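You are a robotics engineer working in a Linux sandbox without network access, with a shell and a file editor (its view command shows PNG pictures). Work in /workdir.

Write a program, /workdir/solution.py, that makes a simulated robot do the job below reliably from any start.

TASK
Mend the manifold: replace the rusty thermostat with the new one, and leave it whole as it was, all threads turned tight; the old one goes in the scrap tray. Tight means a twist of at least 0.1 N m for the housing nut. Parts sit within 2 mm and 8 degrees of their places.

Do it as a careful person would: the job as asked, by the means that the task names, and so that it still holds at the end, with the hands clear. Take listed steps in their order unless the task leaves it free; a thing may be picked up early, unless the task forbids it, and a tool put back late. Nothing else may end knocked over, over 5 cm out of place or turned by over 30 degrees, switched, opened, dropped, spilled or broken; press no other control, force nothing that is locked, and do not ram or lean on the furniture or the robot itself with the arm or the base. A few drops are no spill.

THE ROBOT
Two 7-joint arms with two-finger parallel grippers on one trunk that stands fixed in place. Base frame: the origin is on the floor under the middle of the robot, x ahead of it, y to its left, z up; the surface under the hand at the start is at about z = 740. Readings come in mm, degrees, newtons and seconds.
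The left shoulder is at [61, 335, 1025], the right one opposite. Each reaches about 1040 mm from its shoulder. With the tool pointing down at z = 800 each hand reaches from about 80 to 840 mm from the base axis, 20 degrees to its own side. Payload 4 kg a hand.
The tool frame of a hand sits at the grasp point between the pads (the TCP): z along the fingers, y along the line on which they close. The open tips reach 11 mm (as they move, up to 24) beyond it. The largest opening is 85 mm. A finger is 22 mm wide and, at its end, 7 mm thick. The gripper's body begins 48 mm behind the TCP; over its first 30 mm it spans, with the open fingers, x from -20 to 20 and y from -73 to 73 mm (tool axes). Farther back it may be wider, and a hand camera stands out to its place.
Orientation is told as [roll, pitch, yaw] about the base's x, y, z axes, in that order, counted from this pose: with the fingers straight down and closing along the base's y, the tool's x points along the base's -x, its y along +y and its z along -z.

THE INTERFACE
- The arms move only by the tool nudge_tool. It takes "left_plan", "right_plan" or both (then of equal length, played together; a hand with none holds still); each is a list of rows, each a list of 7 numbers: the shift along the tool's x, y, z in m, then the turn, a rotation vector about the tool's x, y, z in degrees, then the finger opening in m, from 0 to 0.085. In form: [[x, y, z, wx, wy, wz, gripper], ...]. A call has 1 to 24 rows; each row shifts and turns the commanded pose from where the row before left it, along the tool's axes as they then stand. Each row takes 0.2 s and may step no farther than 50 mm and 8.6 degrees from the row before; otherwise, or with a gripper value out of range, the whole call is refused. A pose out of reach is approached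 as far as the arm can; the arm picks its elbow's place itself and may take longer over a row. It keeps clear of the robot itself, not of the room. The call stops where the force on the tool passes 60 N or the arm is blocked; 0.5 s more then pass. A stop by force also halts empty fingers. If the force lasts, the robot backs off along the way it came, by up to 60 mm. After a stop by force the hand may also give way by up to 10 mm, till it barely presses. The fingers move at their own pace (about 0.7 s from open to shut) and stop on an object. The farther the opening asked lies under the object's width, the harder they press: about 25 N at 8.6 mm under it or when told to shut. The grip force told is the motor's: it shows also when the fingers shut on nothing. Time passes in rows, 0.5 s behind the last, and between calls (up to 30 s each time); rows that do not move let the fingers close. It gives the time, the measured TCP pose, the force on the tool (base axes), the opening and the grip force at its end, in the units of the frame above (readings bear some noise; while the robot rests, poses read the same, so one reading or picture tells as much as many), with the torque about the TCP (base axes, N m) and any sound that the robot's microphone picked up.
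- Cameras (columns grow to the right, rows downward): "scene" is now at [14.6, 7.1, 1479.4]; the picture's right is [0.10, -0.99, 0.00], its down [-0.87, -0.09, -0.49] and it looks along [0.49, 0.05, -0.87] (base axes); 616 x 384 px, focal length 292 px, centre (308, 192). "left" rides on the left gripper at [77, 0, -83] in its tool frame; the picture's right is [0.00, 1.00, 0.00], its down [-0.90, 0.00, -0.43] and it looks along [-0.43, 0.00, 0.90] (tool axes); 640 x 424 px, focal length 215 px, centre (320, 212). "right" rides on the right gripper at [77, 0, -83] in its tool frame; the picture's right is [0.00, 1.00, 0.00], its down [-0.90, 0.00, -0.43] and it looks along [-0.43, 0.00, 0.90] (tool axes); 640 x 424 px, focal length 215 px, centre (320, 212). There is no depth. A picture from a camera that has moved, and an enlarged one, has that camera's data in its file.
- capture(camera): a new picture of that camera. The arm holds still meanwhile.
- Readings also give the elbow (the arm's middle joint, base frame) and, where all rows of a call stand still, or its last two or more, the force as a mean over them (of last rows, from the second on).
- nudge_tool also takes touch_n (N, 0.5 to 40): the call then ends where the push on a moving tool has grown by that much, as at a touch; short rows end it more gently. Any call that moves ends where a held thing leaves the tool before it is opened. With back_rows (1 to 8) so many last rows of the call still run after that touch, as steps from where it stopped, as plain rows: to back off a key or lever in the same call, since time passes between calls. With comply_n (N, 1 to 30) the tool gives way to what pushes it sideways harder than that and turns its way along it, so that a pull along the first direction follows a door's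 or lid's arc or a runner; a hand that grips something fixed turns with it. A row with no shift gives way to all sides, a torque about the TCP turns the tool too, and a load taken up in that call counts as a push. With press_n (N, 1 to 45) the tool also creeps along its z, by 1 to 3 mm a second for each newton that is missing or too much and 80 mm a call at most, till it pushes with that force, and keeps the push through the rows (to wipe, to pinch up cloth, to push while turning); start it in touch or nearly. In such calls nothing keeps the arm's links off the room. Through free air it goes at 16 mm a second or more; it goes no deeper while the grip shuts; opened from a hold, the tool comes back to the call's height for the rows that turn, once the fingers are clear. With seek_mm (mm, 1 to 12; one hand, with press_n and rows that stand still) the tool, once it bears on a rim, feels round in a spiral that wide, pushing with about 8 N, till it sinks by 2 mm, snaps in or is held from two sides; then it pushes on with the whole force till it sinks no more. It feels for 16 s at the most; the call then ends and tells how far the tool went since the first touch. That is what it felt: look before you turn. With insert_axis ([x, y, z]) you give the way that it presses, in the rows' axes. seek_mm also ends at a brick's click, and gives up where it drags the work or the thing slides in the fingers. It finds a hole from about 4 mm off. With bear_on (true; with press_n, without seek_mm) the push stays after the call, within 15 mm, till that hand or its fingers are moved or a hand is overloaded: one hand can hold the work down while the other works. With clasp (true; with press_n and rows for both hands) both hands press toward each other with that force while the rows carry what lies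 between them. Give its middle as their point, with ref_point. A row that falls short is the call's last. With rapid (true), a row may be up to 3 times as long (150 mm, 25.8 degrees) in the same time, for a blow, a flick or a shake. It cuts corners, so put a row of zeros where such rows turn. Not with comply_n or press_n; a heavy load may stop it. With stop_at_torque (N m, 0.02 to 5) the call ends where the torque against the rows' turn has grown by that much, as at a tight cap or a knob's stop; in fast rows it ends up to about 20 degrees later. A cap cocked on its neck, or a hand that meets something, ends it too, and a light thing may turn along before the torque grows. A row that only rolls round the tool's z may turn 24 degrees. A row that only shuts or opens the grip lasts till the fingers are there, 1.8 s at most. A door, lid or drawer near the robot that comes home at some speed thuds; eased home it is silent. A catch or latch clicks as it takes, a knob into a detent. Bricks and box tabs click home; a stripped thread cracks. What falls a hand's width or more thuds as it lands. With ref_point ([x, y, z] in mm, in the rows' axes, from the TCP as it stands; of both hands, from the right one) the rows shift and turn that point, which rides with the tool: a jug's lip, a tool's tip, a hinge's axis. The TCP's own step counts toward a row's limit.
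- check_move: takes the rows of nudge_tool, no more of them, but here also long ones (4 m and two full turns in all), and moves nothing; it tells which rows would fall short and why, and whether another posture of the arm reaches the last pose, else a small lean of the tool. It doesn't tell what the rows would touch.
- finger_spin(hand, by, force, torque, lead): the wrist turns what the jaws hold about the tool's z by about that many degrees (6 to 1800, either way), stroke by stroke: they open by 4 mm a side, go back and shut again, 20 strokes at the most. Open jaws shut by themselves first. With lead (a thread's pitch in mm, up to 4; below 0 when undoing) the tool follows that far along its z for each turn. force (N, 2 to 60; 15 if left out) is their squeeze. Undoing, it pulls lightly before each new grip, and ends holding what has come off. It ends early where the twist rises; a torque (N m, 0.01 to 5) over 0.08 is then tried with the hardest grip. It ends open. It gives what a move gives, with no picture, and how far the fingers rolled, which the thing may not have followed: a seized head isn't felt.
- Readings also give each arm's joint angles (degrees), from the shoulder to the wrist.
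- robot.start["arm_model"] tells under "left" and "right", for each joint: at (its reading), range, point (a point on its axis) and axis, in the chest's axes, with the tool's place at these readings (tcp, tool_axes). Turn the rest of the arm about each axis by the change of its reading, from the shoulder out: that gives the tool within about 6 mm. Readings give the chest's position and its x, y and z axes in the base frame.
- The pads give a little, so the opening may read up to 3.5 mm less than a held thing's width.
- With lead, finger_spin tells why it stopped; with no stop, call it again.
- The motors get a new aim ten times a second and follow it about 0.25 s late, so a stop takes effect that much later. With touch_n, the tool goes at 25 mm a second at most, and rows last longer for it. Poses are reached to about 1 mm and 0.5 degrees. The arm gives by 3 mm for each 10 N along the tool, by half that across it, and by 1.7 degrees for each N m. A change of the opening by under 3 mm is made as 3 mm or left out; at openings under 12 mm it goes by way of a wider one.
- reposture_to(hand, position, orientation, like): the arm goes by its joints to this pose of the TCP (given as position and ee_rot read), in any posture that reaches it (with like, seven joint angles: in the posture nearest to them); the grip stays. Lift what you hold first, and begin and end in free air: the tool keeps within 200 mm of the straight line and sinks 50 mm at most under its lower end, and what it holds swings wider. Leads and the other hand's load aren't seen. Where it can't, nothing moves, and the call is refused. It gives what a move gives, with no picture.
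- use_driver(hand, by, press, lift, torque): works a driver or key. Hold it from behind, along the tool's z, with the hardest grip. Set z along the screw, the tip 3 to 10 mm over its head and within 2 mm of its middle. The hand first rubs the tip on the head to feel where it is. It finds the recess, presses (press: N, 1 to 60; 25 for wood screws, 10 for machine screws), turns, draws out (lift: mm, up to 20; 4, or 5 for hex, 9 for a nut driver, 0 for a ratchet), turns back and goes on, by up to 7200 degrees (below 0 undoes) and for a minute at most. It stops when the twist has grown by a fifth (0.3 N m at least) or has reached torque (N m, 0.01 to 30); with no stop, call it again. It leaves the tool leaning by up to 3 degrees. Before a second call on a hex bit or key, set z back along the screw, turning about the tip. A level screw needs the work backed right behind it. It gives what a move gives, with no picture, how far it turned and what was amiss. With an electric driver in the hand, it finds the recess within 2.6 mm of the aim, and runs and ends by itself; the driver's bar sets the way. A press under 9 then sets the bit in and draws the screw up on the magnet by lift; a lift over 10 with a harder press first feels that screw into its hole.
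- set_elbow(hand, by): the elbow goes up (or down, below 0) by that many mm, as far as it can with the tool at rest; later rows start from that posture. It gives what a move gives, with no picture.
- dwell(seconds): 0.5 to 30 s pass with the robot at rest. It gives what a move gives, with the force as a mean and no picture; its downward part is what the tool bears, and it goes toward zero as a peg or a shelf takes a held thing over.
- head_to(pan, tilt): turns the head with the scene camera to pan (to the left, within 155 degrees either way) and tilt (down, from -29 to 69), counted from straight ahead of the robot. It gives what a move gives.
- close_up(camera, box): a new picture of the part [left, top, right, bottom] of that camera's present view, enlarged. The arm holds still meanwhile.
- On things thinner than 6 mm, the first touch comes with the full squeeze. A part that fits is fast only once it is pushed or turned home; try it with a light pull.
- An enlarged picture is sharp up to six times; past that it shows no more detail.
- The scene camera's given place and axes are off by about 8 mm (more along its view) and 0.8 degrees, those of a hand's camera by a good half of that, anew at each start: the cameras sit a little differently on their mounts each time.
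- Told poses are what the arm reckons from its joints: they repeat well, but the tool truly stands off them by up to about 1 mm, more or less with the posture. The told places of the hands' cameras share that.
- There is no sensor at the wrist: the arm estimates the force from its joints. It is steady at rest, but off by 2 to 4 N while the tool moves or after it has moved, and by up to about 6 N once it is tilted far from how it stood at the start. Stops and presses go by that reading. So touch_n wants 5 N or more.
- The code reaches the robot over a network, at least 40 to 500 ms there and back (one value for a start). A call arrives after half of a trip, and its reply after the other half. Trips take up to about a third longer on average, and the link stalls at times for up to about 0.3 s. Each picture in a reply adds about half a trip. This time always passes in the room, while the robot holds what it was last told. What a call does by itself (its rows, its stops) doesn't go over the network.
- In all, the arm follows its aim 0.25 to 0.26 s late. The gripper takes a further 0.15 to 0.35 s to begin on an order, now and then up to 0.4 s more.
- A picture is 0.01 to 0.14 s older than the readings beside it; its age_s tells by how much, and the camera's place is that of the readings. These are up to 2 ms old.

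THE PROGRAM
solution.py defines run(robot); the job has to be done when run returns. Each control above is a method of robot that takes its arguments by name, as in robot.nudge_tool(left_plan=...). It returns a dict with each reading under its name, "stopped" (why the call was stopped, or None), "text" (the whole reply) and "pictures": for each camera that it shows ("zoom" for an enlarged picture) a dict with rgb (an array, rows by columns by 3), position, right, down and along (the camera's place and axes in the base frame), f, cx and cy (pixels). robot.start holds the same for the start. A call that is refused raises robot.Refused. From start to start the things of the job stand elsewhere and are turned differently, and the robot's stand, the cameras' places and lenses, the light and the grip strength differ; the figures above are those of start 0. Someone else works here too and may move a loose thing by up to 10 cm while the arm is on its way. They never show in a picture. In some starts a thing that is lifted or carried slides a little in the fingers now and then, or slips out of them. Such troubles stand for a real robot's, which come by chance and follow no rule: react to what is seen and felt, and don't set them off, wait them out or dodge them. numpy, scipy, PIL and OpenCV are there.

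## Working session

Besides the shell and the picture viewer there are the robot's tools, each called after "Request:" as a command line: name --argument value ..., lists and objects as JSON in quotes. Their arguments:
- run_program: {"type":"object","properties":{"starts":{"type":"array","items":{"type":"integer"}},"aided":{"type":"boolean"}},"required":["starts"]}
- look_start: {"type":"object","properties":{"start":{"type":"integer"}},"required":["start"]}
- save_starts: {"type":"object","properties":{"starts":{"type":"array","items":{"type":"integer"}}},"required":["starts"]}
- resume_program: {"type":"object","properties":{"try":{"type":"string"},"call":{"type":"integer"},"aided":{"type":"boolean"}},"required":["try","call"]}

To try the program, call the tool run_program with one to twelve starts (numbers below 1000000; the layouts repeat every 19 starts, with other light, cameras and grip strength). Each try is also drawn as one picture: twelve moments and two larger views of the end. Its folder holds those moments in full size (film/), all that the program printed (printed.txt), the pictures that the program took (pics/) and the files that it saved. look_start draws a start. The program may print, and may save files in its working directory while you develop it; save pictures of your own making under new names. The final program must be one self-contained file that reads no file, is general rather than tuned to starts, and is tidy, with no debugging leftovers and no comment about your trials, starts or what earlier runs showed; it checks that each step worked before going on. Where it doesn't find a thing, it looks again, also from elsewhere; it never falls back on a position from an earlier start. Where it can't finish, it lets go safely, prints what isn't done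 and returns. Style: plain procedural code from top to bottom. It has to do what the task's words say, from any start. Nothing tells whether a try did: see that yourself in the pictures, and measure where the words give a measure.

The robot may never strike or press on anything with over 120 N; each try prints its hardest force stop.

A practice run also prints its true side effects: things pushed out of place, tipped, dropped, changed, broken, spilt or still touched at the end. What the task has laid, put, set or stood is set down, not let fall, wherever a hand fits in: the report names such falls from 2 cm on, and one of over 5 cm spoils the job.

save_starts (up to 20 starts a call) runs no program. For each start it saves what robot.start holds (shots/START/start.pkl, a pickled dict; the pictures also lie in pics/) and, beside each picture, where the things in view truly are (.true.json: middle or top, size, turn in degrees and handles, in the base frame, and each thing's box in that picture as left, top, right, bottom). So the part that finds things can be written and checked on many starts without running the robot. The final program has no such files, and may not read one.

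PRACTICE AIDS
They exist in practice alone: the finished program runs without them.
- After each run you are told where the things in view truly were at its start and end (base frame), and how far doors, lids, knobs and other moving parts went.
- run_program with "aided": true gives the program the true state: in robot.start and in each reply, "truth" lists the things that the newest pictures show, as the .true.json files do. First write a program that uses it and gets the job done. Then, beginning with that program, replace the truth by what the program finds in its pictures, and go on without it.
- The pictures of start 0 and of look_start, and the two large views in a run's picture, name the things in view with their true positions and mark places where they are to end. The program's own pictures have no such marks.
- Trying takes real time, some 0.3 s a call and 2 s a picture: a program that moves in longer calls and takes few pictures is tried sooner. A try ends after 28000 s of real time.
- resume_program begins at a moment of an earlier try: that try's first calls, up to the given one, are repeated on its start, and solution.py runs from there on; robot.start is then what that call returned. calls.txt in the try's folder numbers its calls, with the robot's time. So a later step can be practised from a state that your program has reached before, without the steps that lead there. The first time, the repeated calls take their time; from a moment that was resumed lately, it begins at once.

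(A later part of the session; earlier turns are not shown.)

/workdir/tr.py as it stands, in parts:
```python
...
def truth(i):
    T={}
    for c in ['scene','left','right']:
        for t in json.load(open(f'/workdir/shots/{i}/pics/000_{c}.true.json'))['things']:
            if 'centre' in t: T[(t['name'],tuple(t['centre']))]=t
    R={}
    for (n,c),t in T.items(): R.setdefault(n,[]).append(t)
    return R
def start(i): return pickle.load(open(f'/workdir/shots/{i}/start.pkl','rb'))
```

```bash
cd /workdir && ls && cat lib0.py && cat exp.py
```

```text
cal.py
exp.py
lib0.py
meas.py
mont.py
pics
runs
shots
solution.py
start0
tmp
tr.py
import numpy as np, math
from scipy.spatial.transform import Rotation as Rot
np.set_printoptions(precision=2,suppress=True,linewidth=200)
R0=np.diag([-1.,1.,-1.])
S={'grip':{'left':85.,'right':85.},'cmd':{}}
def rot_of(rpy): return Rot.from_euler('xyz',rpy,degrees=True).as_matrix()@R0
def rpy_of(R): return Rot.from_matrix(R@R0).as_euler('xyz',degrees=True)
def init(robot):
    S['robot']=robot; S['r']=robot.start
    for h in ('left','right'):
        S['grip'][h]=85. if robot.start[h+'_grip_force']<3 and robot.start[h+'_width']>80 else (0. if robot.start[h+'_grip_force']>3 else robot.start[h+'_width'])
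        S['cmd'][h]=pose(h)
def call(name,**k):
    r=getattr(S['robot'],name)(**k)
    if 'left_position' in r: S['r']=r
    x={q:v for q,v in r.items() if not q.startswith(('left_','right_','chest','head','text','truth','pictures','clock','stopped')) and 'allow a turn' not in q}
    if x and name!='close_up': print('   NOTE',name,x)
    return r
def pose(h):
    r=S['r']; return np.array(r[h+'_position'],float),rot_of(r[h+'_ee_rot'])
def rows_to(p,R,q,Q,g,step=40.,turn=8.):
    rv=Rot.from_matrix(R.T@Q).as_rotvec()
    ang=np.degrees(np.linalg.norm(rv))
    if np.hypot(rv[0],rv[1])<2e-3 and np.linalg.norm(q-p)<0.05 and turn==8.: turn=22.
    n=max(1,math.ceil(np.linalg.norm(q-p)/step),math.ceil(ang/turn))
    rows=[]; p0,Ra=p,R
    for i in range(1,n+1):
        d=np.round(R.T@(p0+(q-p0)*i/n-p),1)
        w=np.round(Rot.from_matrix(R.T@Ra@Rot.from_rotvec(rv*i/n).as_matrix()).as_rotvec(degrees=True),1)
        if turn>8.6: w[:2]=0
        rows.append([*map(float,d/1000),*map(float,w),g/1000])
        p=p+R@d; R=R@Rot.from_rotvec(w,degrees=True).as_matrix()
    return rows
def play(h,rows,**k):
    for i in range(0,len(rows),24):
        r=call('nudge_tool',**{h+'_plan':rows[i:i+24]},**k)
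        p,R=S['cmd'][h]; p0=p
        for w in rows[i:i+24]:
            p=p+R@np.array(w[:3])*1000; R=R@Rot.from_rotvec(w[3:6],degrees=True).as_matrix()
        S['cmd'][h]=(p,R); S['grip'][h]=rows[i:i+24][-1][6]*1000
        if r['stopped'] or 'press_n' in k or 'comply_n' in k:
            S['cmd'][h]=pose(h)
            if 'touch_n' in k and np.linalg.norm(p-p0)>0:
                u=(p-p0)/np.linalg.norm(p-p0); S['cmd'][h]=(p0+u*((pose(h)[0]-p0)@u),R)
        if any('out of reach' in q for q in r):
            print('SHORT',[v for q,v in r.items() if 'out of reach' in q]); S['cmd'][h]=pose(h); break
        if r['stopped']: break
    return r
def move(h,q=None,Q=None,g=None,step=40.,turn=8.,**k):
    p,R=S['cmd'][h]
    q=p if q is None else np.array(q,float); Q=R if Q is None else Q
    if g is not None: S['grip'][h]=g
    return play(h,rows_to(p,R,q,Q,S['grip'][h],step,turn),**k)
def down(yaw): return rot_of([0,0,yaw])
def yaw_of(h):
    y=rpy_of(S['cmd'][h][1])[2]
    return (y+320)%360-320 if h=='right' else (y+40)%360-40
def go(h,q,yaw,g=None):
    y0=yaw_of(h)
    if abs(yaw-y0)>170: move(h,None,down((y0+yaw)/2))
    return move(h,q,down(yaw),g)
def snap(h): return call('capture',camera=h)['pictures'][h]
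def grip(h,g):
    return play(h,[[0,0,0,0,0,0,g/1000]])
def show(h,tag='',r=None):
    r=r or S['r']; p,R=pose(h); c,C=S['cmd'][h]
    print(tag,'t',r['clock'],h[0],r[h+'_position'],r[h+'_ee_rot'],'err',p-c,np.degrees(Rot.from_matrix(R@C.T).as_rotvec()),'F',r[h+'_ft_force'],'M',r[h+'_moment'],'w',r[h+'_width'],r[h+'_grip_force'],'stop',r['stopped'],[(k,v) for k,v in r.items() if 'sound' in k or 'hear' in k])
def project(c,P):
    d=np.asarray(P,float)-c['position']; z=d@c['along']
    return np.stack([c['cx']+c['f']*(d@c['right'])/z,c['cy']+c['f']*(d@c['down'])/z],-1)
def handcam(h):
    p,R=pose(h)
    return dict(position=p+R@[77,0,-83],right=R@[0,1,0],down=R@[-.902,0,-.431],along=R@[-.431,0,.902],f=S['robot'].start['pictures'][h]['f'] if h in S['robot'].start.get('pictures',{}) else 215,cx=320,cy=212)
def zoom(h,P,rad):
    c=handcam(h); u,v=project(c,P); r=rad*c['f']/((np.array(P)-c['position'])@c['along'])
    b=[max(0,u-r*1.5),max(0,v-r),min(640,u+r*1.5),min(424,v+r)]
    return call('close_up',camera=h,box=[int(round(x)) for x in b])['pictures']['zoom']
def thing(name,r=None):
    return [t for t in (r or S['robot'].start)['truth'] if t['name']==name and 'centre' in t]
def tell(name): return [(t['centre'],t['yaw'],t['tilt']) for t in thing(name,S['r'])]
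def unscrew(h,n,yaw):
    go(h,n+[0,0,100],yaw-30,g=22); move(h,n+[0,0,45]); move(h,n+[0,0,23.2],step=6); show(h,'at nut')
    grip(h,0); show(h,'shut')
    play(h,[[0,0,0,0,0,-20,0]]*3)
    z0=n[2]+23.2
    for k in range(1,45):
        dz=round((z0+k*1.25/6-S['cmd'][h][0][2])/3,1)
        play(h,[[0,0,0,0,0,0,.021]]+[[0,0,-dz/1000,0,0,20,.021]]*3+[[0,0,0,0,0,0,0]]+([[0,0,0,0,0,-20,0]]*3 if k<29 else []))
        if k>=29:
            za=pose(h)[0][2]
            play(h,[[0,0,-0.001,0,0,-20,0]]*3)
            rise=pose(h)[0][2]-za
            show(h,'k%d rise %.1f'%(k,rise)); print(tell('housing nut'))
            if rise>2: break
    move(h,S['cmd'][h][0]+[0,0,15],step=5); show(h,'off'); print(tell('housing nut'))
    zoom(h,pose(h)[0]-[0,0,22],20)
def park(h,xy,ztcp,yaw,zc=925):
    p=S['cmd'][h][0]
    move(h,[p[0],p[1],zc]); go(h,[*xy,zc],yaw); move(h,[*xy,ztcp+12])
    move(h,[*xy,ztcp-8],step=2,touch_n=5); show(h,'touch')
def rectd(P,t):
    a=np.radians(t['yaw']); d=P-np.array(t['centre'][:2])
    u=np.abs(d@[np.cos(a),np.sin(a)])-t['size'][0]/2; v=np.abs(d@[-np.sin(a),np.cos(a)])-t['size'][1]/2
    return np.hypot(np.maximum(u,0),np.maximum(v,0))
def run(robot):
    init(robot)
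    H=thing('thermostat housing')[0]; yaw=H['yaw']; H=np.array(H['centre'])
    T=np.array(thing('thermostat')[0]['centre'])
    N=[np.array(t['centre']) for t in thing('housing nut')]
    N.sort(key=lambda n:(n-H)[:2]@[np.cos(np.radians(yaw)),np.sin(np.radians(yaw))])
    G=np.stack(np.meshgrid(np.arange(max(330,H[0]-120),H[0]+130,10),np.arange(-480,60,10)),-1).reshape(-1,2)
    D=np.min([rectd(G,t) for t in robot.start['truth'] if 'centre' in t],0)
    spots=[]
    for need in (70,40,40):
        i=np.argmin(np.linalg.norm(G-H[:2],axis=1)+1e3*np.maximum(need-D,0)); spots.append(G[i]); D=np.minimum(D,np.linalg.norm(G-G[i],axis=1)-(60 if need>50 else 10))
    print(spots)
    tray=thing('scrap tray')[0]
    h='left'
    for y,z in ((20,1000),(110,930),(200,930),(200,850),(110,850),(20,850)):
        go(h,[T[0],T[1],z],y); snap(h); show(h)
        if z<900: zoom(h,T,45)
    go(h,[400,400,1050],20)
    h='right'
    for y,z in ((0,1020),(-90,1020),(-180,1020),(-180,930),(-90,930),(0,930)):
        go(h,[H[0],H[1],z],y); snap(h); show(h)
        if z<1000: zoom(h,H,65)
    for i,n in enumerate(N):
        unscrew(h,n,yaw-180*i)
        park(h,spots[i+1],740+27.7,-30)
        grip(h,25); move(h,S['cmd'][h][0]+[0,0,40]); zoom(h,S['cmd'][h][0]-[0,0,60],25); print(tell('housing nut'))
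        move(h,S['cmd'][h][0]+[0,0,130])
    move(h,None,down(-150))
    go(h,H+[0,0,100],yaw+90 if yaw<-75 else yaw-90,g=55); zoom(h,H,65)
    move(h,[H[0],H[1],879],step=10); show(h); grip(h,0); show(h,'housing')
    zoom(h,H-[0,0,15],60)
    move(h,[H[0],H[1],920],step=4); show(h); print(tell('thermostat housing'))
    zoom(h,H+[0,0,25],60)
    snap(h)
    park(h,spots[0],740+67,yaw_of(h),935)
    grip(h,55); move(h,S['cmd'][h][0]+[0,0,50]); zoom(h,S['cmd'][h][0]-[0,0,90],65); print(tell('thermostat housing'))
    move(h,S['cmd'][h][0]+[0,0,80])
    for y in (yaw-90,yaw):
        go(h,[H[0],H[1],900],y,g=20); zoom(h,[H[0],H[1],815],60); snap(h)
    move(h,[H[0],H[1],847.7],step=10); grip(h,0); show(h,'bridge'); zoom(h,[H[0],H[1],815],35)
    move(h,[H[0],H[1],900],step=5); show(h); print(tell('rusty thermostat')); zoom(h,[H[0],H[1],867],35)
    park(h,tray['centre'][:2],744+66.7,yaw,900)
    grip(h,20); move(h,S['cmd'][h][0]+[0,0,100]); print(tell('rusty thermostat')); snap(h)
    go(h,[H[0],H[1],900],yaw-90); zoom(h,[H[0],H[1],815],60)
    go(h,[400,-330,1000],-30)
```

```bash
cd /workdir && cat cal.py && cat meas.py && cat tr.py && cat mont.py
```

```text
import numpy as np, cv2, json, glob, sys, time
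from scipy.spatial.transform import Rotation as Rot
from scipy.optimize import least_squares
np.set_printoptions(precision=2,suppress=True,linewidth=200)
def load(f):
    c=json.load(open(f[:-4]+'.json')); c={k:(np.array(v) if isinstance(v,list) else v) for k,v in c.items()}
    c['rgb']=cv2.imread(f)[:,:,::-1].copy(); return c
def axes(c):
    A=np.stack([c['right'],c['down'],c['along']],1); u,_,vt=np.linalg.svd(A); return u@vt
def fix(c,m):
    A=axes(c); return dict(c,p=c['position']+A@m[:3],A=A@Rot.from_rotvec(m[3:6],degrees=True).as_matrix())
def proj(c,P):
    d=(np.asarray(P,float)-c['p'])@c['A']; return d[...,:2]/d[...,2:]*c['f']+[c['cx'],c['cy']]
def rays(c,uv):
    d=np.concatenate([(np.asarray(uv,float)-[c['cx'],c['cy']])/c['f'],np.ones(np.shape(uv)[:-1]+(1,))],-1)@c['A'].T
    return d/np.linalg.norm(d,axis=-1,keepdims=True)
def onz(c,uv,z):
    d=rays(c,uv); return c['p']+d*((z-c['p'][2])/d[...,2:])
def topview(c,x0,y0,n,res,z=740):
    g=np.arange(n)*res
    P=np.stack([*np.meshgrid(x0+g,y0+g,indexing='ij'),np.full((n,n),z)],-1)
    uv=(proj(c,P)-OFF).astype(np.float32)
    ok=((P-c['p'])@c['A'][:,2]>20)&(uv[...,0]>2)&(uv[...,0]<637)&(uv[...,1]>2)&(uv[...,1]<235)
    return cv2.remap(c['rgb'],uv[...,0],uv[...,1],cv2.INTER_CUBIC),ok
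OFF=0.5
def calibrate(pics,centre,verbose=True):
    m=np.zeros(6); n=400; res=1.0; x0,y0=centre[0]-200,centre[1]-200
    for rad in (22,4):
        V=[]
        for c in pics:
            im,ok=topview(fix(c,m),x0,y0,n,res)
            g=np.log(cv2.cvtColor(im,cv2.COLOR_RGB2GRAY).astype(np.float32)+8)
            g=cv2.GaussianBlur(g,(0,0),1.0)-cv2.GaussianBlur(g,(0,0),5)
            V.append((g,cv2.erode(ok.astype(np.uint8),np.ones((33,33)))>0))
        M=[]
        for i in range(len(V)):
            e=cv2.cornerMinEigenVal(np.clip(V[i][0],-.04,.04),21)
            for j in range(i+1,len(V)):
                ok=V[i][1]&V[j][1]; ok[:45]=ok[-45:]=False; ok[:,:45]=ok[:,-45:]=False
                for a in range(0,n,20):
                    for b in range(0,n,20):
                        s=(e*ok)[a:a+20,b:b+20] if ok[a:a+20,b:b+20].any() else None
                        if s is None: continue
                        u,v=np.unravel_index(s.argmax(),s.shape); u+=a; v+=b; w=14
                        R=cv2.matchTemplate(V[j][0][u-w-rad:u+w+rad+1,v-w-rad:v+w+rad+1],V[i][0][u-w:u+w+1,v-w:v+w+1],cv2.TM_CCOEFF_NORMED)
                        p,q=np.unravel_index(R.argmax(),R.shape)
                        if R[p,q]<0.7 or not(0<p<2*rad and 0<q<2*rad): continue
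                        gr=np.array([R[p+1,q]-R[p-1,q],R[p,q+1]-R[p,q-1]])/2
                        hxy=(R[p+1,q+1]+R[p-1,q-1]-R[p+1,q-1]-R[p-1,q+1])/4
                        Hh=-np.array([[R[p+1,q]+R[p-1,q]-2*R[p,q],hxy],[hxy,R[p,q+1]+R[p,q-1]-2*R[p,q]]])
                        if np.linalg.eigvalsh(Hh)[0]<0.015: continue
                        d=np.linalg.solve(Hh,gr)
                        Pa=[x0+u*res,y0+v*res,740]; Pb=[x0+(u+p-rad+d[0])*res,y0+(v+q-rad+d[1])*res,740]
                        M.append((i,j,*proj(fix(pics[i],m),Pa),*proj(fix(pics[j],m),Pb)))
        M=np.array(M)
        def resid(m):
            out=np.zeros((len(M),2))
            for k,c in enumerate(pics):
                c=fix(c,m); a=M[:,0]==k; b=M[:,1]==k
                out[a]+=onz(c,M[a,2:4],740)[:,:2]; out[b]-=onz(c,M[b,4:6],740)[:,:2]
            return np.r_[out.ravel(),m[:3]/20,m[3:]/2]
        for sc in (3,1,.3):
            m=least_squares(resid,m,loss='cauchy',f_scale=sc).x
        r=np.linalg.norm(resid(m)[:-6].reshape(-1,2),axis=1)
        if verbose: print(len(M),(r<0.7).sum(),np.median(r).round(2),m)
    return m
if __name__=='__main__':
    from tr import truth
    for s in (0,9,3,5):
        T=truth(s)
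        for h,nm in (('left','thermostat'),('right','thermostat housing')):
            fs=sorted(glob.glob(f'runs/011_start{s}/pics/*_{h}.png'))[1:7]
            t=time.time(); pics=[load(f) for f in fs]
            m=calibrate(pics,T[nm][0]['centre']); print(s,h,time.time()-t)
            np.save(f'tmp/m_{s}_{h}.npy',m)
            for sub in ([0,2,4],[1,3,5]): print('    sub',calibrate([pics[k] for k in sub],T[nm][0]['centre'],False))
from cal import *
from scipy.ndimage import map_coordinates, maximum_filter
def prep(f,m):
    c=fix(load(f),m); g=cv2.GaussianBlur(np.sqrt(c['rgb'].astype('f4')+4),(0,0),1.0)
    c['gx']=cv2.Sobel(g,cv2.CV_32F,1,0)/8; c['gy']=cv2.Sobel(g,cv2.CV_32F,0,1)/8; return c
def escore(c,P,Tn):
    uv=proj(c,P); t=proj(c,P+Tn*.1)-uv; t/=np.linalg.norm(t,axis=-1,keepdims=True)+1e-9
    sh=uv.shape[:-1]; u=(uv[...,0]-.5).astype('f4').reshape(-1,sh[-1]); v=(uv[...,1]-.5).astype('f4').reshape(-1,sh[-1])
    gx=cv2.remap(c['gx'],u,v,cv2.INTER_LINEAR).reshape(*sh,3); gy=cv2.remap(c['gy'],u,v,cv2.INTER_LINEAR).reshape(*sh,3)
    n=np.linalg.norm(gx*t[...,1:]-gy*t[...,:1],axis=-1); a=np.linalg.norm(gx*t[...,:1]+gy*t[...,1:],axis=-1)
    e=np.maximum(n-2*a,0); return e/(e+.35)
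th=np.linspace(0,2*np.pi,90,endpoint=False); U=np.c_[np.cos(th),np.sin(th),0*th]; TT=np.c_[-np.sin(th),np.cos(th),0*th]
def grid(C,xy,rs,zs):
    out=np.zeros((len(rs),len(zs)))
    for i,r in enumerate(rs):
        P=np.array([*xy,0])+r*U[None]+zs[:,None,None]*[0,0,1]
        out[i]=np.mean([escore(c,P,TT).mean(1) for c in C],0)
    return out
def centre(C,xy,circ):
    from scipy.optimize import minimize
    f=lambda x:-sum(escore(c,(np.array([*x,z])+r*U)[None],TT).mean() for c in C for r,z in circ)
    best=min(((f(np.array(xy)+[a,b]),a,b) for a in np.arange(-1.5,1.6,.25) for b in np.arange(-1.5,1.6,.25)))
    return minimize(f,np.array(xy)+best[1:],method='Nelder-Mead',options=dict(initial_simplex=np.array(xy)+best[1:]+np.array([[0,0],[.2,0],[0,.2]]))).x
def peaks(C,xy,rs,zs,n=16,z0=0):
    g=grid(C,xy,rs,zs); mx=(g==maximum_filter(g,7)); L=sorted([(g[i,j],rs[i],zs[j]-z0) for i,j in zip(*np.nonzero(mx))],reverse=True)[:n]
    print('  '.join('r%.1f z%.1f (%.2f)'%(r,z,s) for s,r,z in L)); return g
import json,pickle,numpy as np
def truth(i):
    T={}
    for c in ['scene','left','right']:
        for t in json.load(open(f'/workdir/shots/{i}/pics/000_{c}.true.json'))['things']:
            if 'centre' in t: T[(t['name'],tuple(t['centre']))]=t
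    R={}
    for (n,c),t in T.items(): R.setdefault(n,[]).append(t)
    return R
def start(i): return pickle.load(open(f'/workdir/shots/{i}/start.pkl','rb'))
import sys
from PIL import Image, ImageDraw
def mont(files,out,cols=2,scale=1.0,labels=None):
    ims=[Image.open(f).convert('RGB') if isinstance(f,str) else Image.fromarray(f) for f in files]
    ims=[i.resize((int(i.width*scale),int(i.height*scale)),Image.LANCZOS) for i in ims]
    W=max(i.width for i in ims);H=max(i.height for i in ims)
    M=Image.new('RGB',(W*cols,H*((len(ims)+cols-1)//cols)))
    for k,i in enumerate(ims):
        l=labels[k] if labels else (files[k].split('/')[-1] if isinstance(files[k],str) else str(k))
        ImageDraw.Draw(i).text((4,4),str(l),fill=(255,0,255))
        M.paste(i,((k%cols)*W,(k//cols)*H))
    M.save(out)
if __name__=='__main__':
    mont(sys.argv[4:],sys.argv[1],int(sys.argv[2]),float(sys.argv[3]))
```

View /workdir/start0/pics/000_scene.png

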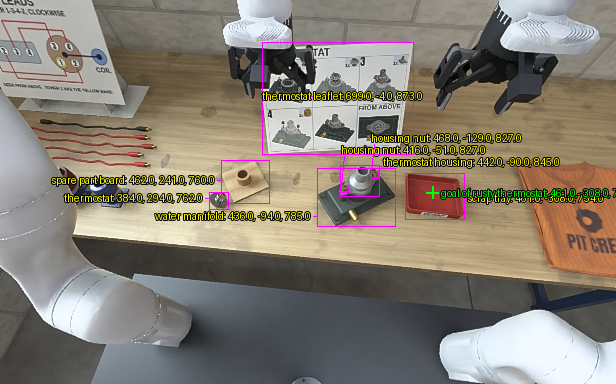

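```bash
cd /workdir && ls runs runs/011_start0 runs/011_start0/pics | head -120; tail -30 runs/011_start0/calls.txt; ls tmp | head -80
```

```text
runs:
002_start1
004_start0
005_start10
005_start9
006_start10
007_start10
008_start10
009_start0
009_start9
010_start0
011_start0
011_start3
011_start5
011_start9

runs/011_start0:
calls.txt
film
film.png
pics
printed.txt
solution.py

runs/011_start0/pics:
000_left.json
000_left.png
000_right.json
000_right.png
000_scene.json
000_scene.png
002_left.json
002_left.png
005_left.json
005_left.png
007_left.json
007_left.png
009_left.json
009_left.png
010_zoom.json
010_zoom.png
013_left.json
013_left.png
014_zoom.json
014_zoom.png
016_left.json
016_left.png
017_zoom.json
017_zoom.png
021_right.json
021_right.png
023_right.json
023_right.png
026_right.json
026_right.png
028_right.json
028_right.png
029_zoom.json
029_zoom.png
031_right.json
031_right.png
032_zoom.json
032_zoom.png
035_right.json
035_right.png
036_zoom.json
036_zoom.png
106_zoom.json
106_zoom.png
114_zoom.json
114_zoom.png
178_zoom.json
178_zoom.png
186_zoom.json
186_zoom.png
191_zoom.json
191_zoom.png
194_zoom.json
194_zoom.png
196_zoom.json
196_zoom.png
197_right.json
197_right.png
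204_zoom.json
204_zoom.png
208_zoom.json
208_zoom.png
209_right.json
209_right.png
211_zoom.json
211_zoom.png
212_right.json
212_right.png
215_zoom.json
215_zoom.png
217_zoom.json
217_zoom.png
225_right.json
225_right.png
227_zoom.json
227_zoom.png
160 383.1 s capture
161 384.1 s nudge_tool
162 385.8 s nudge_tool
163 387.1 s nudge_tool
164 389.9 s nudge_tool
165 391.2 s nudge_tool
166 392.4 s nudge_tool
167 392.6 s close_up
168 393.8 s nudge_tool
169 395.3 s nudge_tool
170 395.6 s close_up
171 395.9 s capture
172 397.9 s nudge_tool
173 398.1 s close_up
174 398.4 s capture
175 400.4 s nudge_tool
176 401.8 s nudge_tool
177 402.0 s close_up
178 405.0 s nudge_tool
179 405.2 s close_up
180 406.2 s nudge_tool
181 408.2 s nudge_tool
182 409.4 s nudge_tool
183 411.8 s nudge_tool
184 413.1 s nudge_tool
185 414.6 s nudge_tool
186 414.8 s capture
187 418.2 s nudge_tool
188 418.5 s close_up
189 422.3 s nudge_tool
a.png
b.png
m_0_left.npy
m_0_right.npy
m_3_left.npy
m_3_right.npy
m_5_left.npy
m_5_right.npy
m_9_left.npy
m_9_right.npy
m_scene_0.png
m_scene_1.png
```

```bash
cd /workdir && p=runs/011_start0/pics && python3 mont.py tmp/a.png 3 0.8 $p/002_left.png $p/010_zoom.png $p/014_zoom.png $p/021_right.png $p/029_zoom.png $p/032_zoom.png $p/106_zoom.png $p/114_zoom.png $p/191_zoom.png && python3 mont.py tmp/b.png 3 0.8 $p/194_zoom.png $p/196_zoom.png $p/204_zoom.png $p/208_zoom.png $p/211_zoom.png $p/215_zoom.png $p/217_zoom.png $p/225_right.png $p/227_zoom.png; cat $p/029_zoom.json
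```

```text
{"position": [518.3, -90.3, 1014.3], "right": [0.0021, -1.0, 0.0001], "down": [-0.9037, -0.0019, 0.4281], "along": [-0.428, -0.0011, -0.9037], "f": 606.6, "cx": 322.8, "cy": 220.5, "age_s": 0.039}
```

View /workdir/tmp/a.png

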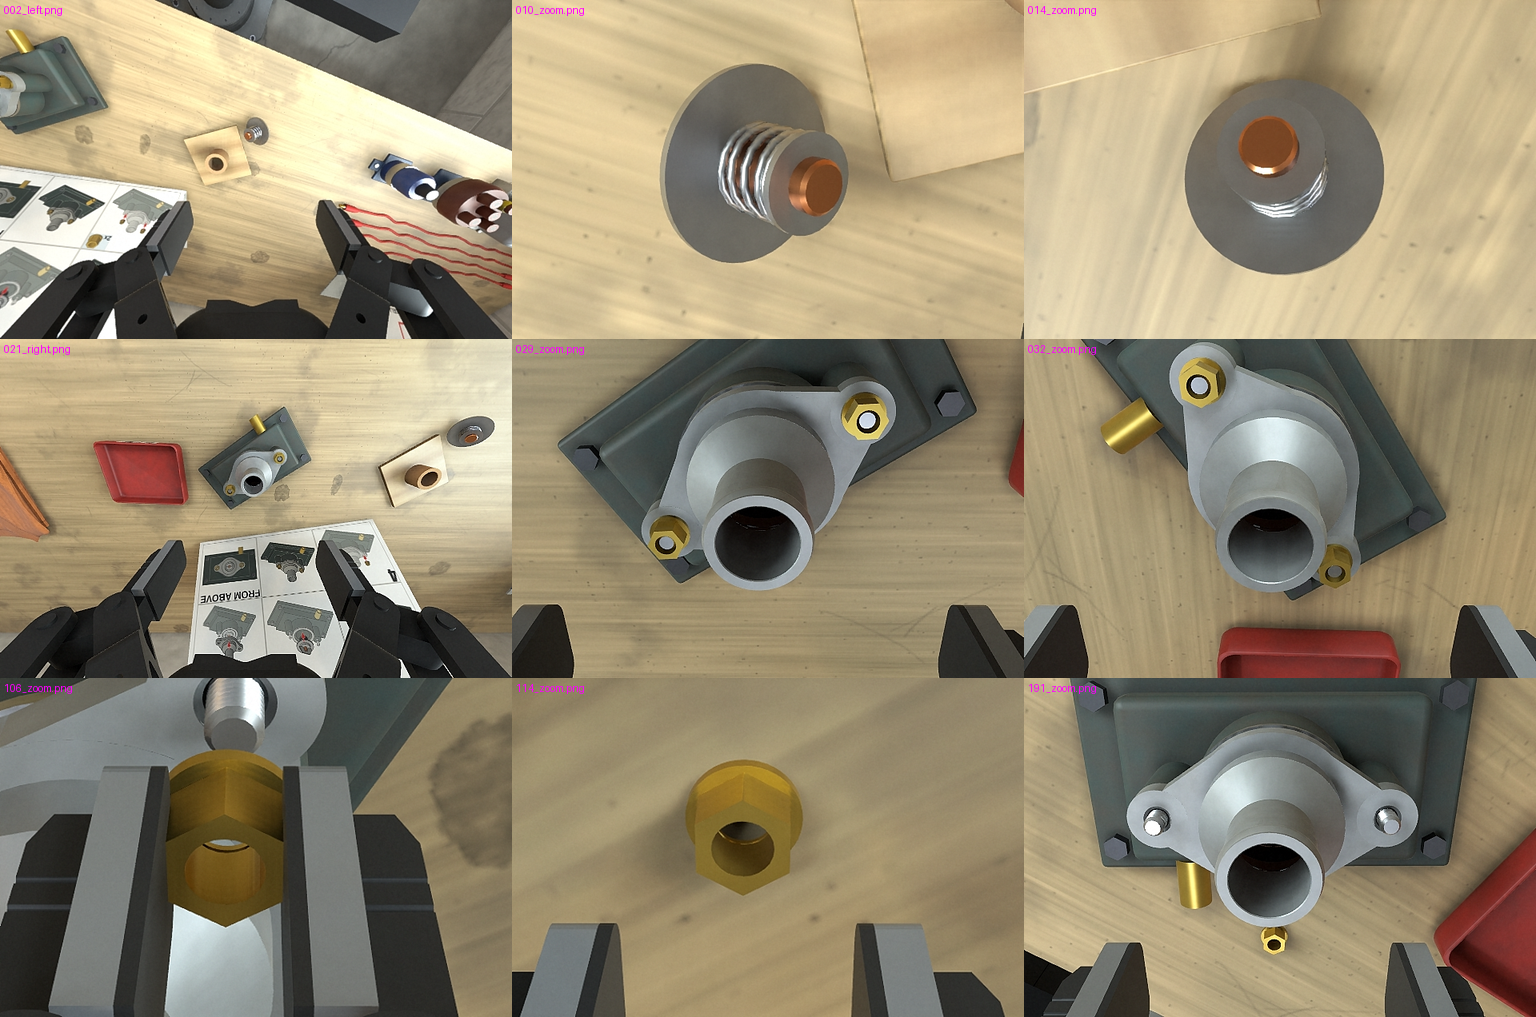

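View /workdir/tmp/b.png

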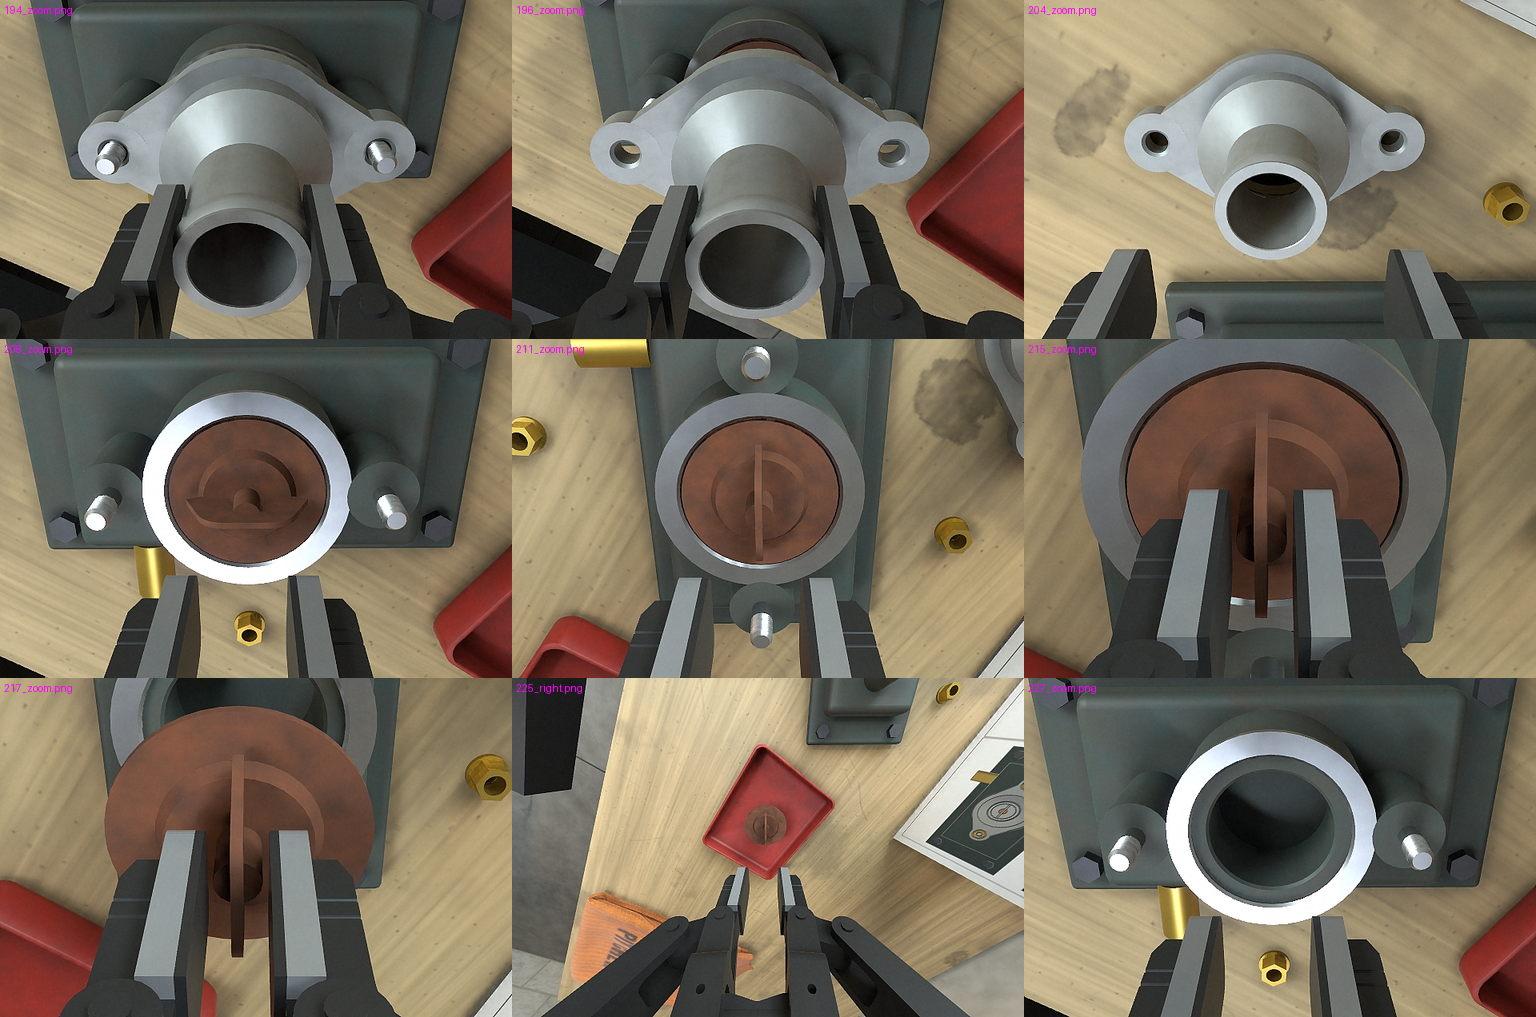

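```bash
cd /workdir && grep -v "^k\|^\[(\[" runs/011_start0/printed.txt | cut -c1-260 | tail -32; tail -12 runs/011_start0/printed.txt | cut -c1-200; python3 -c "
from tr import *
s=start(0)
print(s['arm_model'])
print(truth(0)['housing nut'],truth(0)['thermostat housing'],truth(0)['thermostat'])
"
```

```text
 t 16.8 l [383.9, 293.5, 849.8] [0.0, -0.1, 19.9] err [-0.06 -0.53 -0.19] [ 0.01 -0.1  -0.1 ] F [1.2, -0.9, -0.5] M [0.22, 0.06, 0.14] w 85.0 0.0 stop None []
   NOTE capture {'taken': ''}
 t 21.3 r [442.0, -89.8, 1019.5] [-0.1, 0.0, 0.0] err [-0.   0.2 -0.5] [-0.1  0.   0. ] F [0.0, -0.7, 0.5] M [0.08, 0.09, 0.03] w 85.0 0.0 stop None []
   NOTE capture {'taken': ''}
 t 23.5 r [441.7, -89.9, 1019.9] [-0.2, 0.3, -90.1] err [-0.3  0.1 -0.1] [ 0.3  0.2 -0.1] F [0.8, -0.4, 0.4] M [-0.02, 0.18, -0.02] w 85.0 0.1 stop None []
   NOTE capture {'taken': ''}
 t 25.7 r [442.0, -90.0, 1019.6] [-0.1, 0.3, 179.8] err [-0.  -0.  -0.4] [ 0.1 -0.3 -0.2] F [-1.3, 0.3, -0.7] M [-0.12, -0.12, -0.13] w 85.0 0.1 stop None []
   NOTE capture {'taken': ''}
 t 27.5 r [442.4, -90.9, 930.1] [0.0, 0.0, -179.9] err [ 0.4 -0.9  0.1] [0.  0.  0.1] F [0.4, 0.5, -0.1] M [-0.1, 0.14, 0.05] w 85.0 0.1 stop None []
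   NOTE capture {'taken': ''}
 t 30.1 r [442.9, -89.8, 930.1] [0.2, -0.1, -90.0] err [0.9 0.2 0.1] [-0.1 -0.2  0. ] F [0.7, -0.8, -1.9] M [0.04, 0.19, -0.01] w 85.0 0.0 stop None []
   NOTE capture {'taken': ''}
 t 32.6 r [442.2, -89.9, 929.8] [0.1, -0.3, 0.1] err [ 0.2  0.1 -0.2] [ 0.1 -0.3  0.1] F [1.2, -0.5, -0.7] M [0.03, 0.2, -0.07] w 85.0 0.1 stop None []
at nut t 38.8 r [415.8, -50.7, 850.2] [0.0, -0.1, -87.0] err [-0.24  0.32  0.  ] [-0.1  -0.01 -0.  ] F [0.2, -0.2, 1.8] M [-0.05, 0.02, 0.0] w 22.4 0.2 stop None []
shut t 40.3 r [416.1, -50.7, 850.5] [0.1, -0.1, -87.0] err [0.06 0.32 0.3 ] [-0.09 -0.11  0.  ] F [0.9, 0.1, 1.1] M [-0.09, 0.01, 0.02] w 12.9 24.6 stop None []
off t 185.6 r [416.0, -50.9, 875.8] [0.0, -0.1, -27.1] err [-0.04  0.12  0.1 ] [-0.05 -0.09 -0.1 ] F [1.2, -1.9, -1.9] M [0.23, 0.39, -0.09] w 12.9 24.4 stop None []
touch t 193.6 r [550.3, -80.4, 768.1] [-0.1, -0.1, -30.0] err [ 0.32 -0.38  0.  ] [-0.14 -0.04 -0.  ] F [0.1, -0.7, -0.5] M [0.04, 0.11, -0.02] w 12.9 24.5 stop stopped in row 10 (right hand): the force on the tool changed by as much as was asked; the commande
at nut t 207.2 r [468.1, -129.2, 848.9] [-0.1, -0.2, 93.1] err [ 0.13 -0.23 -1.3 ] [ 0.21 -0.09  0.1 ] F [-0.1, 0.4, 1.6] M [-0.19, 0.04, 0.12] w 22.4 0.0 stop None []
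shut t 208.5 r [467.8, -129.3, 849.2] [-0.1, -0.2, 93.1] err [-0.17 -0.33 -1.  ] [ 0.21 -0.09  0.1 ] F [-1.0, -0.5, 0.9] M [-0.1, 0.15, 0.15] w 12.9 24.8 stop None []
off t 356.0 r [468.5, -129.3, 875.0] [0.2, 0.0, 152.7] err [ 0.53 -0.33 -0.7 ] [-0.18  0.09 -0.3 ] F [-0.1, -0.6, -1.7] M [0.1, 0.04, -0.12] w 12.9 24.5 stop None []
touch t 367.2 r [350.2, -149.4, 767.1] [0.1, 0.0, -30.0] err [0.23 0.59 0.  ] [ 0.09 -0.05 -0.  ] F [-0.3, 1.4, 0.4] M [-0.24, 0.11, -0.1] w 12.9 24.6 stop stopped in row 9 (right hand): the force on the tool changed by as much as was asked; the commanded pose
 t 377.2 r [442.0, -89.9, 879.0] [0.0, 0.1, -146.9] err [-0.04  0.1   0.  ] [ 0.05 -0.08  0.1 ] F [0.0, -0.2, 0.4] M [-0.09, -0.03, 0.0] w 55.3 0.0 stop None []
housing t 379.2 r [442.1, -90.3, 878.8] [0.0, 0.1, -146.9] err [ 0.06 -0.3  -0.2 ] [ 0.05 -0.08  0.1 ] F [0.2, -0.1, 1.0] M [-0.13, -0.07, 0.02] w 32.9 24.3 stop None []
 t 382.5 r [442.2, -90.5, 919.6] [0.0, 0.1, -146.9] err [ 0.16 -0.5  -0.4 ] [ 0.05 -0.08  0.1 ] F [-0.3, -0.8, -3.4] M [0.0, 0.13, -0.06] w 32.9 24.8 stop None []
   NOTE capture {'taken': ''}
touch t 389.9 r [520.9, 20.2, 806.8] [0.0, 0.1, -146.9] err [0.9  0.19 0.  ] [ 0.05 -0.08  0.1 ] F [-0.4, -1.2, -0.5] M [0.09, 0.08, 0.05] w 32.9 24.9 stop stopped in row 11 (right hand): the force on the tool changed by as much as was asked; the commanded pos
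   NOTE capture {'taken': ''}
   NOTE capture {'taken': ''}
bridge t 401.8 r [442.0, -90.1, 847.5] [0.0, 0.1, -57.1] err [-0.04 -0.1  -0.2 ] [ 0.08  0.05 -0.1 ] F [-0.5, 0.2, 1.1] M [-0.14, -0.08, -0.04] w 11.9 25.0 stop None []
 t 405.0 r [442.3, -90.5, 899.7] [0.0, 0.1, -57.1] err [ 0.26 -0.5  -0.3 ] [ 0.08  0.05 -0.1 ] F [-0.8, -1.3, -3.2] M [0.04, -0.07, -0.17] w 11.9 24.5 stop None []
touch t 411.8 r [461.6, -308.3, 810.7] [0.0, 0.1, -57.1] err [ 0.55 -0.28  0.  ] [ 0.08  0.05 -0.1 ] F [0.3, -1.1, -0.8] M [0.07, 0.15, 0.04] w 11.9 25.0 stop stopped in row 8 (right hand): the force on the tool changed by as much as was asked; the commanded p
   NOTE capture {'taken': ''}
[([442.0, -90.0, 886.0], -56.0, 0)]
   NOTE capture {'taken': ''}
touch t 389.9 r [520.9, 20.2, 806.8] [0.0, 0.1, -146.9] err [0.9  0.19 0.  ] [ 0.05 -0.08  0.1 ] F [-0.4, -1.2, -0.5] M [0.09, 0.08, 0.05] w 32.9 24.9 stop stopped in row 11 (right hand): the force on
[([521.0, 20.0, 773.0], -56.0, 0)]
   NOTE capture {'taken': ''}
   NOTE capture {'taken': ''}
bridge t 401.8 r [442.0, -90.1, 847.5] [0.0, 0.1, -57.1] err [-0.04 -0.1  -0.2 ] [ 0.08  0.05 -0.1 ] F [-0.5, 0.2, 1.1] M [-0.14, -0.08, -0.04] w 11.9 25.0 stop None []
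 t 405.0 r [442.3, -90.5, 899.7] [0.0, 0.1, -57.1] err [ 0.26 -0.5  -0.3 ] [ 0.08  0.05 -0.1 ] F [-0.8, -1.3, -3.2] M [0.04, -0.07, -0.17] w 11.9 24.5 stop None []
[([442.0, -90.0, 857.0], -57.0, 0)]
touch t 411.8 r [461.6, -308.3, 810.7] [0.0, 0.1, -57.1] err [ 0.55 -0.28  0.  ] [ 0.08  0.05 -0.1 ] F [0.3, -1.1, -0.8] M [0.07, 0.15, 0.04] w 11.9 25.0 stop stopped in row 8 (right hand): the force 
[([461.0, -308.0, 768.0], -57.0, 0)]
   NOTE capture {'taken': ''}
{'left': {'at': [12.14, 20.2, -26.35, 73.57, 8.72, 88.28, 142.55], 'range': [[-175.0, 175.0], [-126.0, 126.0], [-175.0, 175.0], [2.0, 145.0], [-175.0, 175.0], [-117.0, 117.0], [-175.0, 175.0]], 'point': [[60.0, 330.0, -128.4], [61.1, 335.3, 0.0], [133.5, 326.2, 197.4], [200.7, 305.9, 395.9], [362.5, 174.5, 390.3], [446.6, 110.1, 387.0], [446.1, 109.9, 219.6]], 'axis': [[0.0, 0.0, -1.0], [0.2103, 0.9776, 0.0], [0.3375, -0.0726, 0.9385], [0.5957, 0.7885, -0.1532], [0.7946, -0.6064, -0.0313], [0.6066, 0.795, -0.0017], [-0.002, -0.0005, -1.0]], 'slides': [False, False, False, False, False, False, False], 'tcp': [445.8, 109.8, 77.5], 'tool_axes': [[-1.0, -0.0018, 0.002], [-0.0018, 1.0, -0.0005], [-0.002, -0.0005, -1.0]]}, 'right': {'at': [-34.85, 16.06, -70.36, 79.91, 15.15, 94.35, 146.35], 'range': [[-175.0, 175.0], [-126.0, 126.0], [-175.0, 175.0], [2.0, 145.0], [-175.0, 175.0], [-117.0, 117.0], [-175.0, 175.0]], 'point': [[60.0, -330.0, -128.4], [56.9, -334.4, 0.0], [101.1, -372.9, 202.2], [145.3, -401.1, 406.0], [314.9, -281.1, 423.7], [402.8, -222.5, 431.8], [402.8, -222.3, 264.3]], 'axis': [[0.0, 0.0, 1.0], [0.5714, 0.8207, 0.0], [-0.2271, 0.1581, -0.961], [-0.5507, 0.793, 0.2606], [-0.8306, -0.5516, -0.0768], [-0.5532, 0.8331, 0.0], [-0.0008, -0.0005, 1.0]], 'slides': [False, False, False, False, False, False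, False], 'tcp': [402.9, -222.2, 122.3], 'tool_axes': [[-1.0, 0.0011, -0.0008], [0.0011, 1.0, 0.0005], [0.0008, 0.0005, -1.0]]}}
[{'name': 'housing nut', 'centre': [416.0, -51.0, 827.0], 'size': [17.0, 17.0, 11.0], 'yaw': -57.0, 'tilt': 0, 'foot_top_z': [822.0, 833.0], 'box': [406, 153, 417, 163]}, {'name': 'housing nut', 'centre': [468.0, -129.0, 827.0], 'size': [17.0, 17.0, 11.0], 'yaw': -57.0, 'tilt': 0, 'foot_top_z': [822.0, 833.0], 'box': [361, 180, 370, 190]}] [{'name': 'thermostat housing', 'centre': [442.0, -90.0, 845.0], 'size': [119.0, 70.0, 66.0], 'yaw': -57.0, 'tilt': 0, 'foot_top_z': [812.0, 878.0], 'box': [358, 150, 417, 191]}] [{'name': 'thermostat', 'centre': [384.0, 294.0, 762.0], 'size': [54.0, 54.0, 48.0], 'yaw': -149.0, 'tilt': 140, 'foot_top_z': [727.0, 798.0], 'box': [552, 121, 592, 147]}]
```

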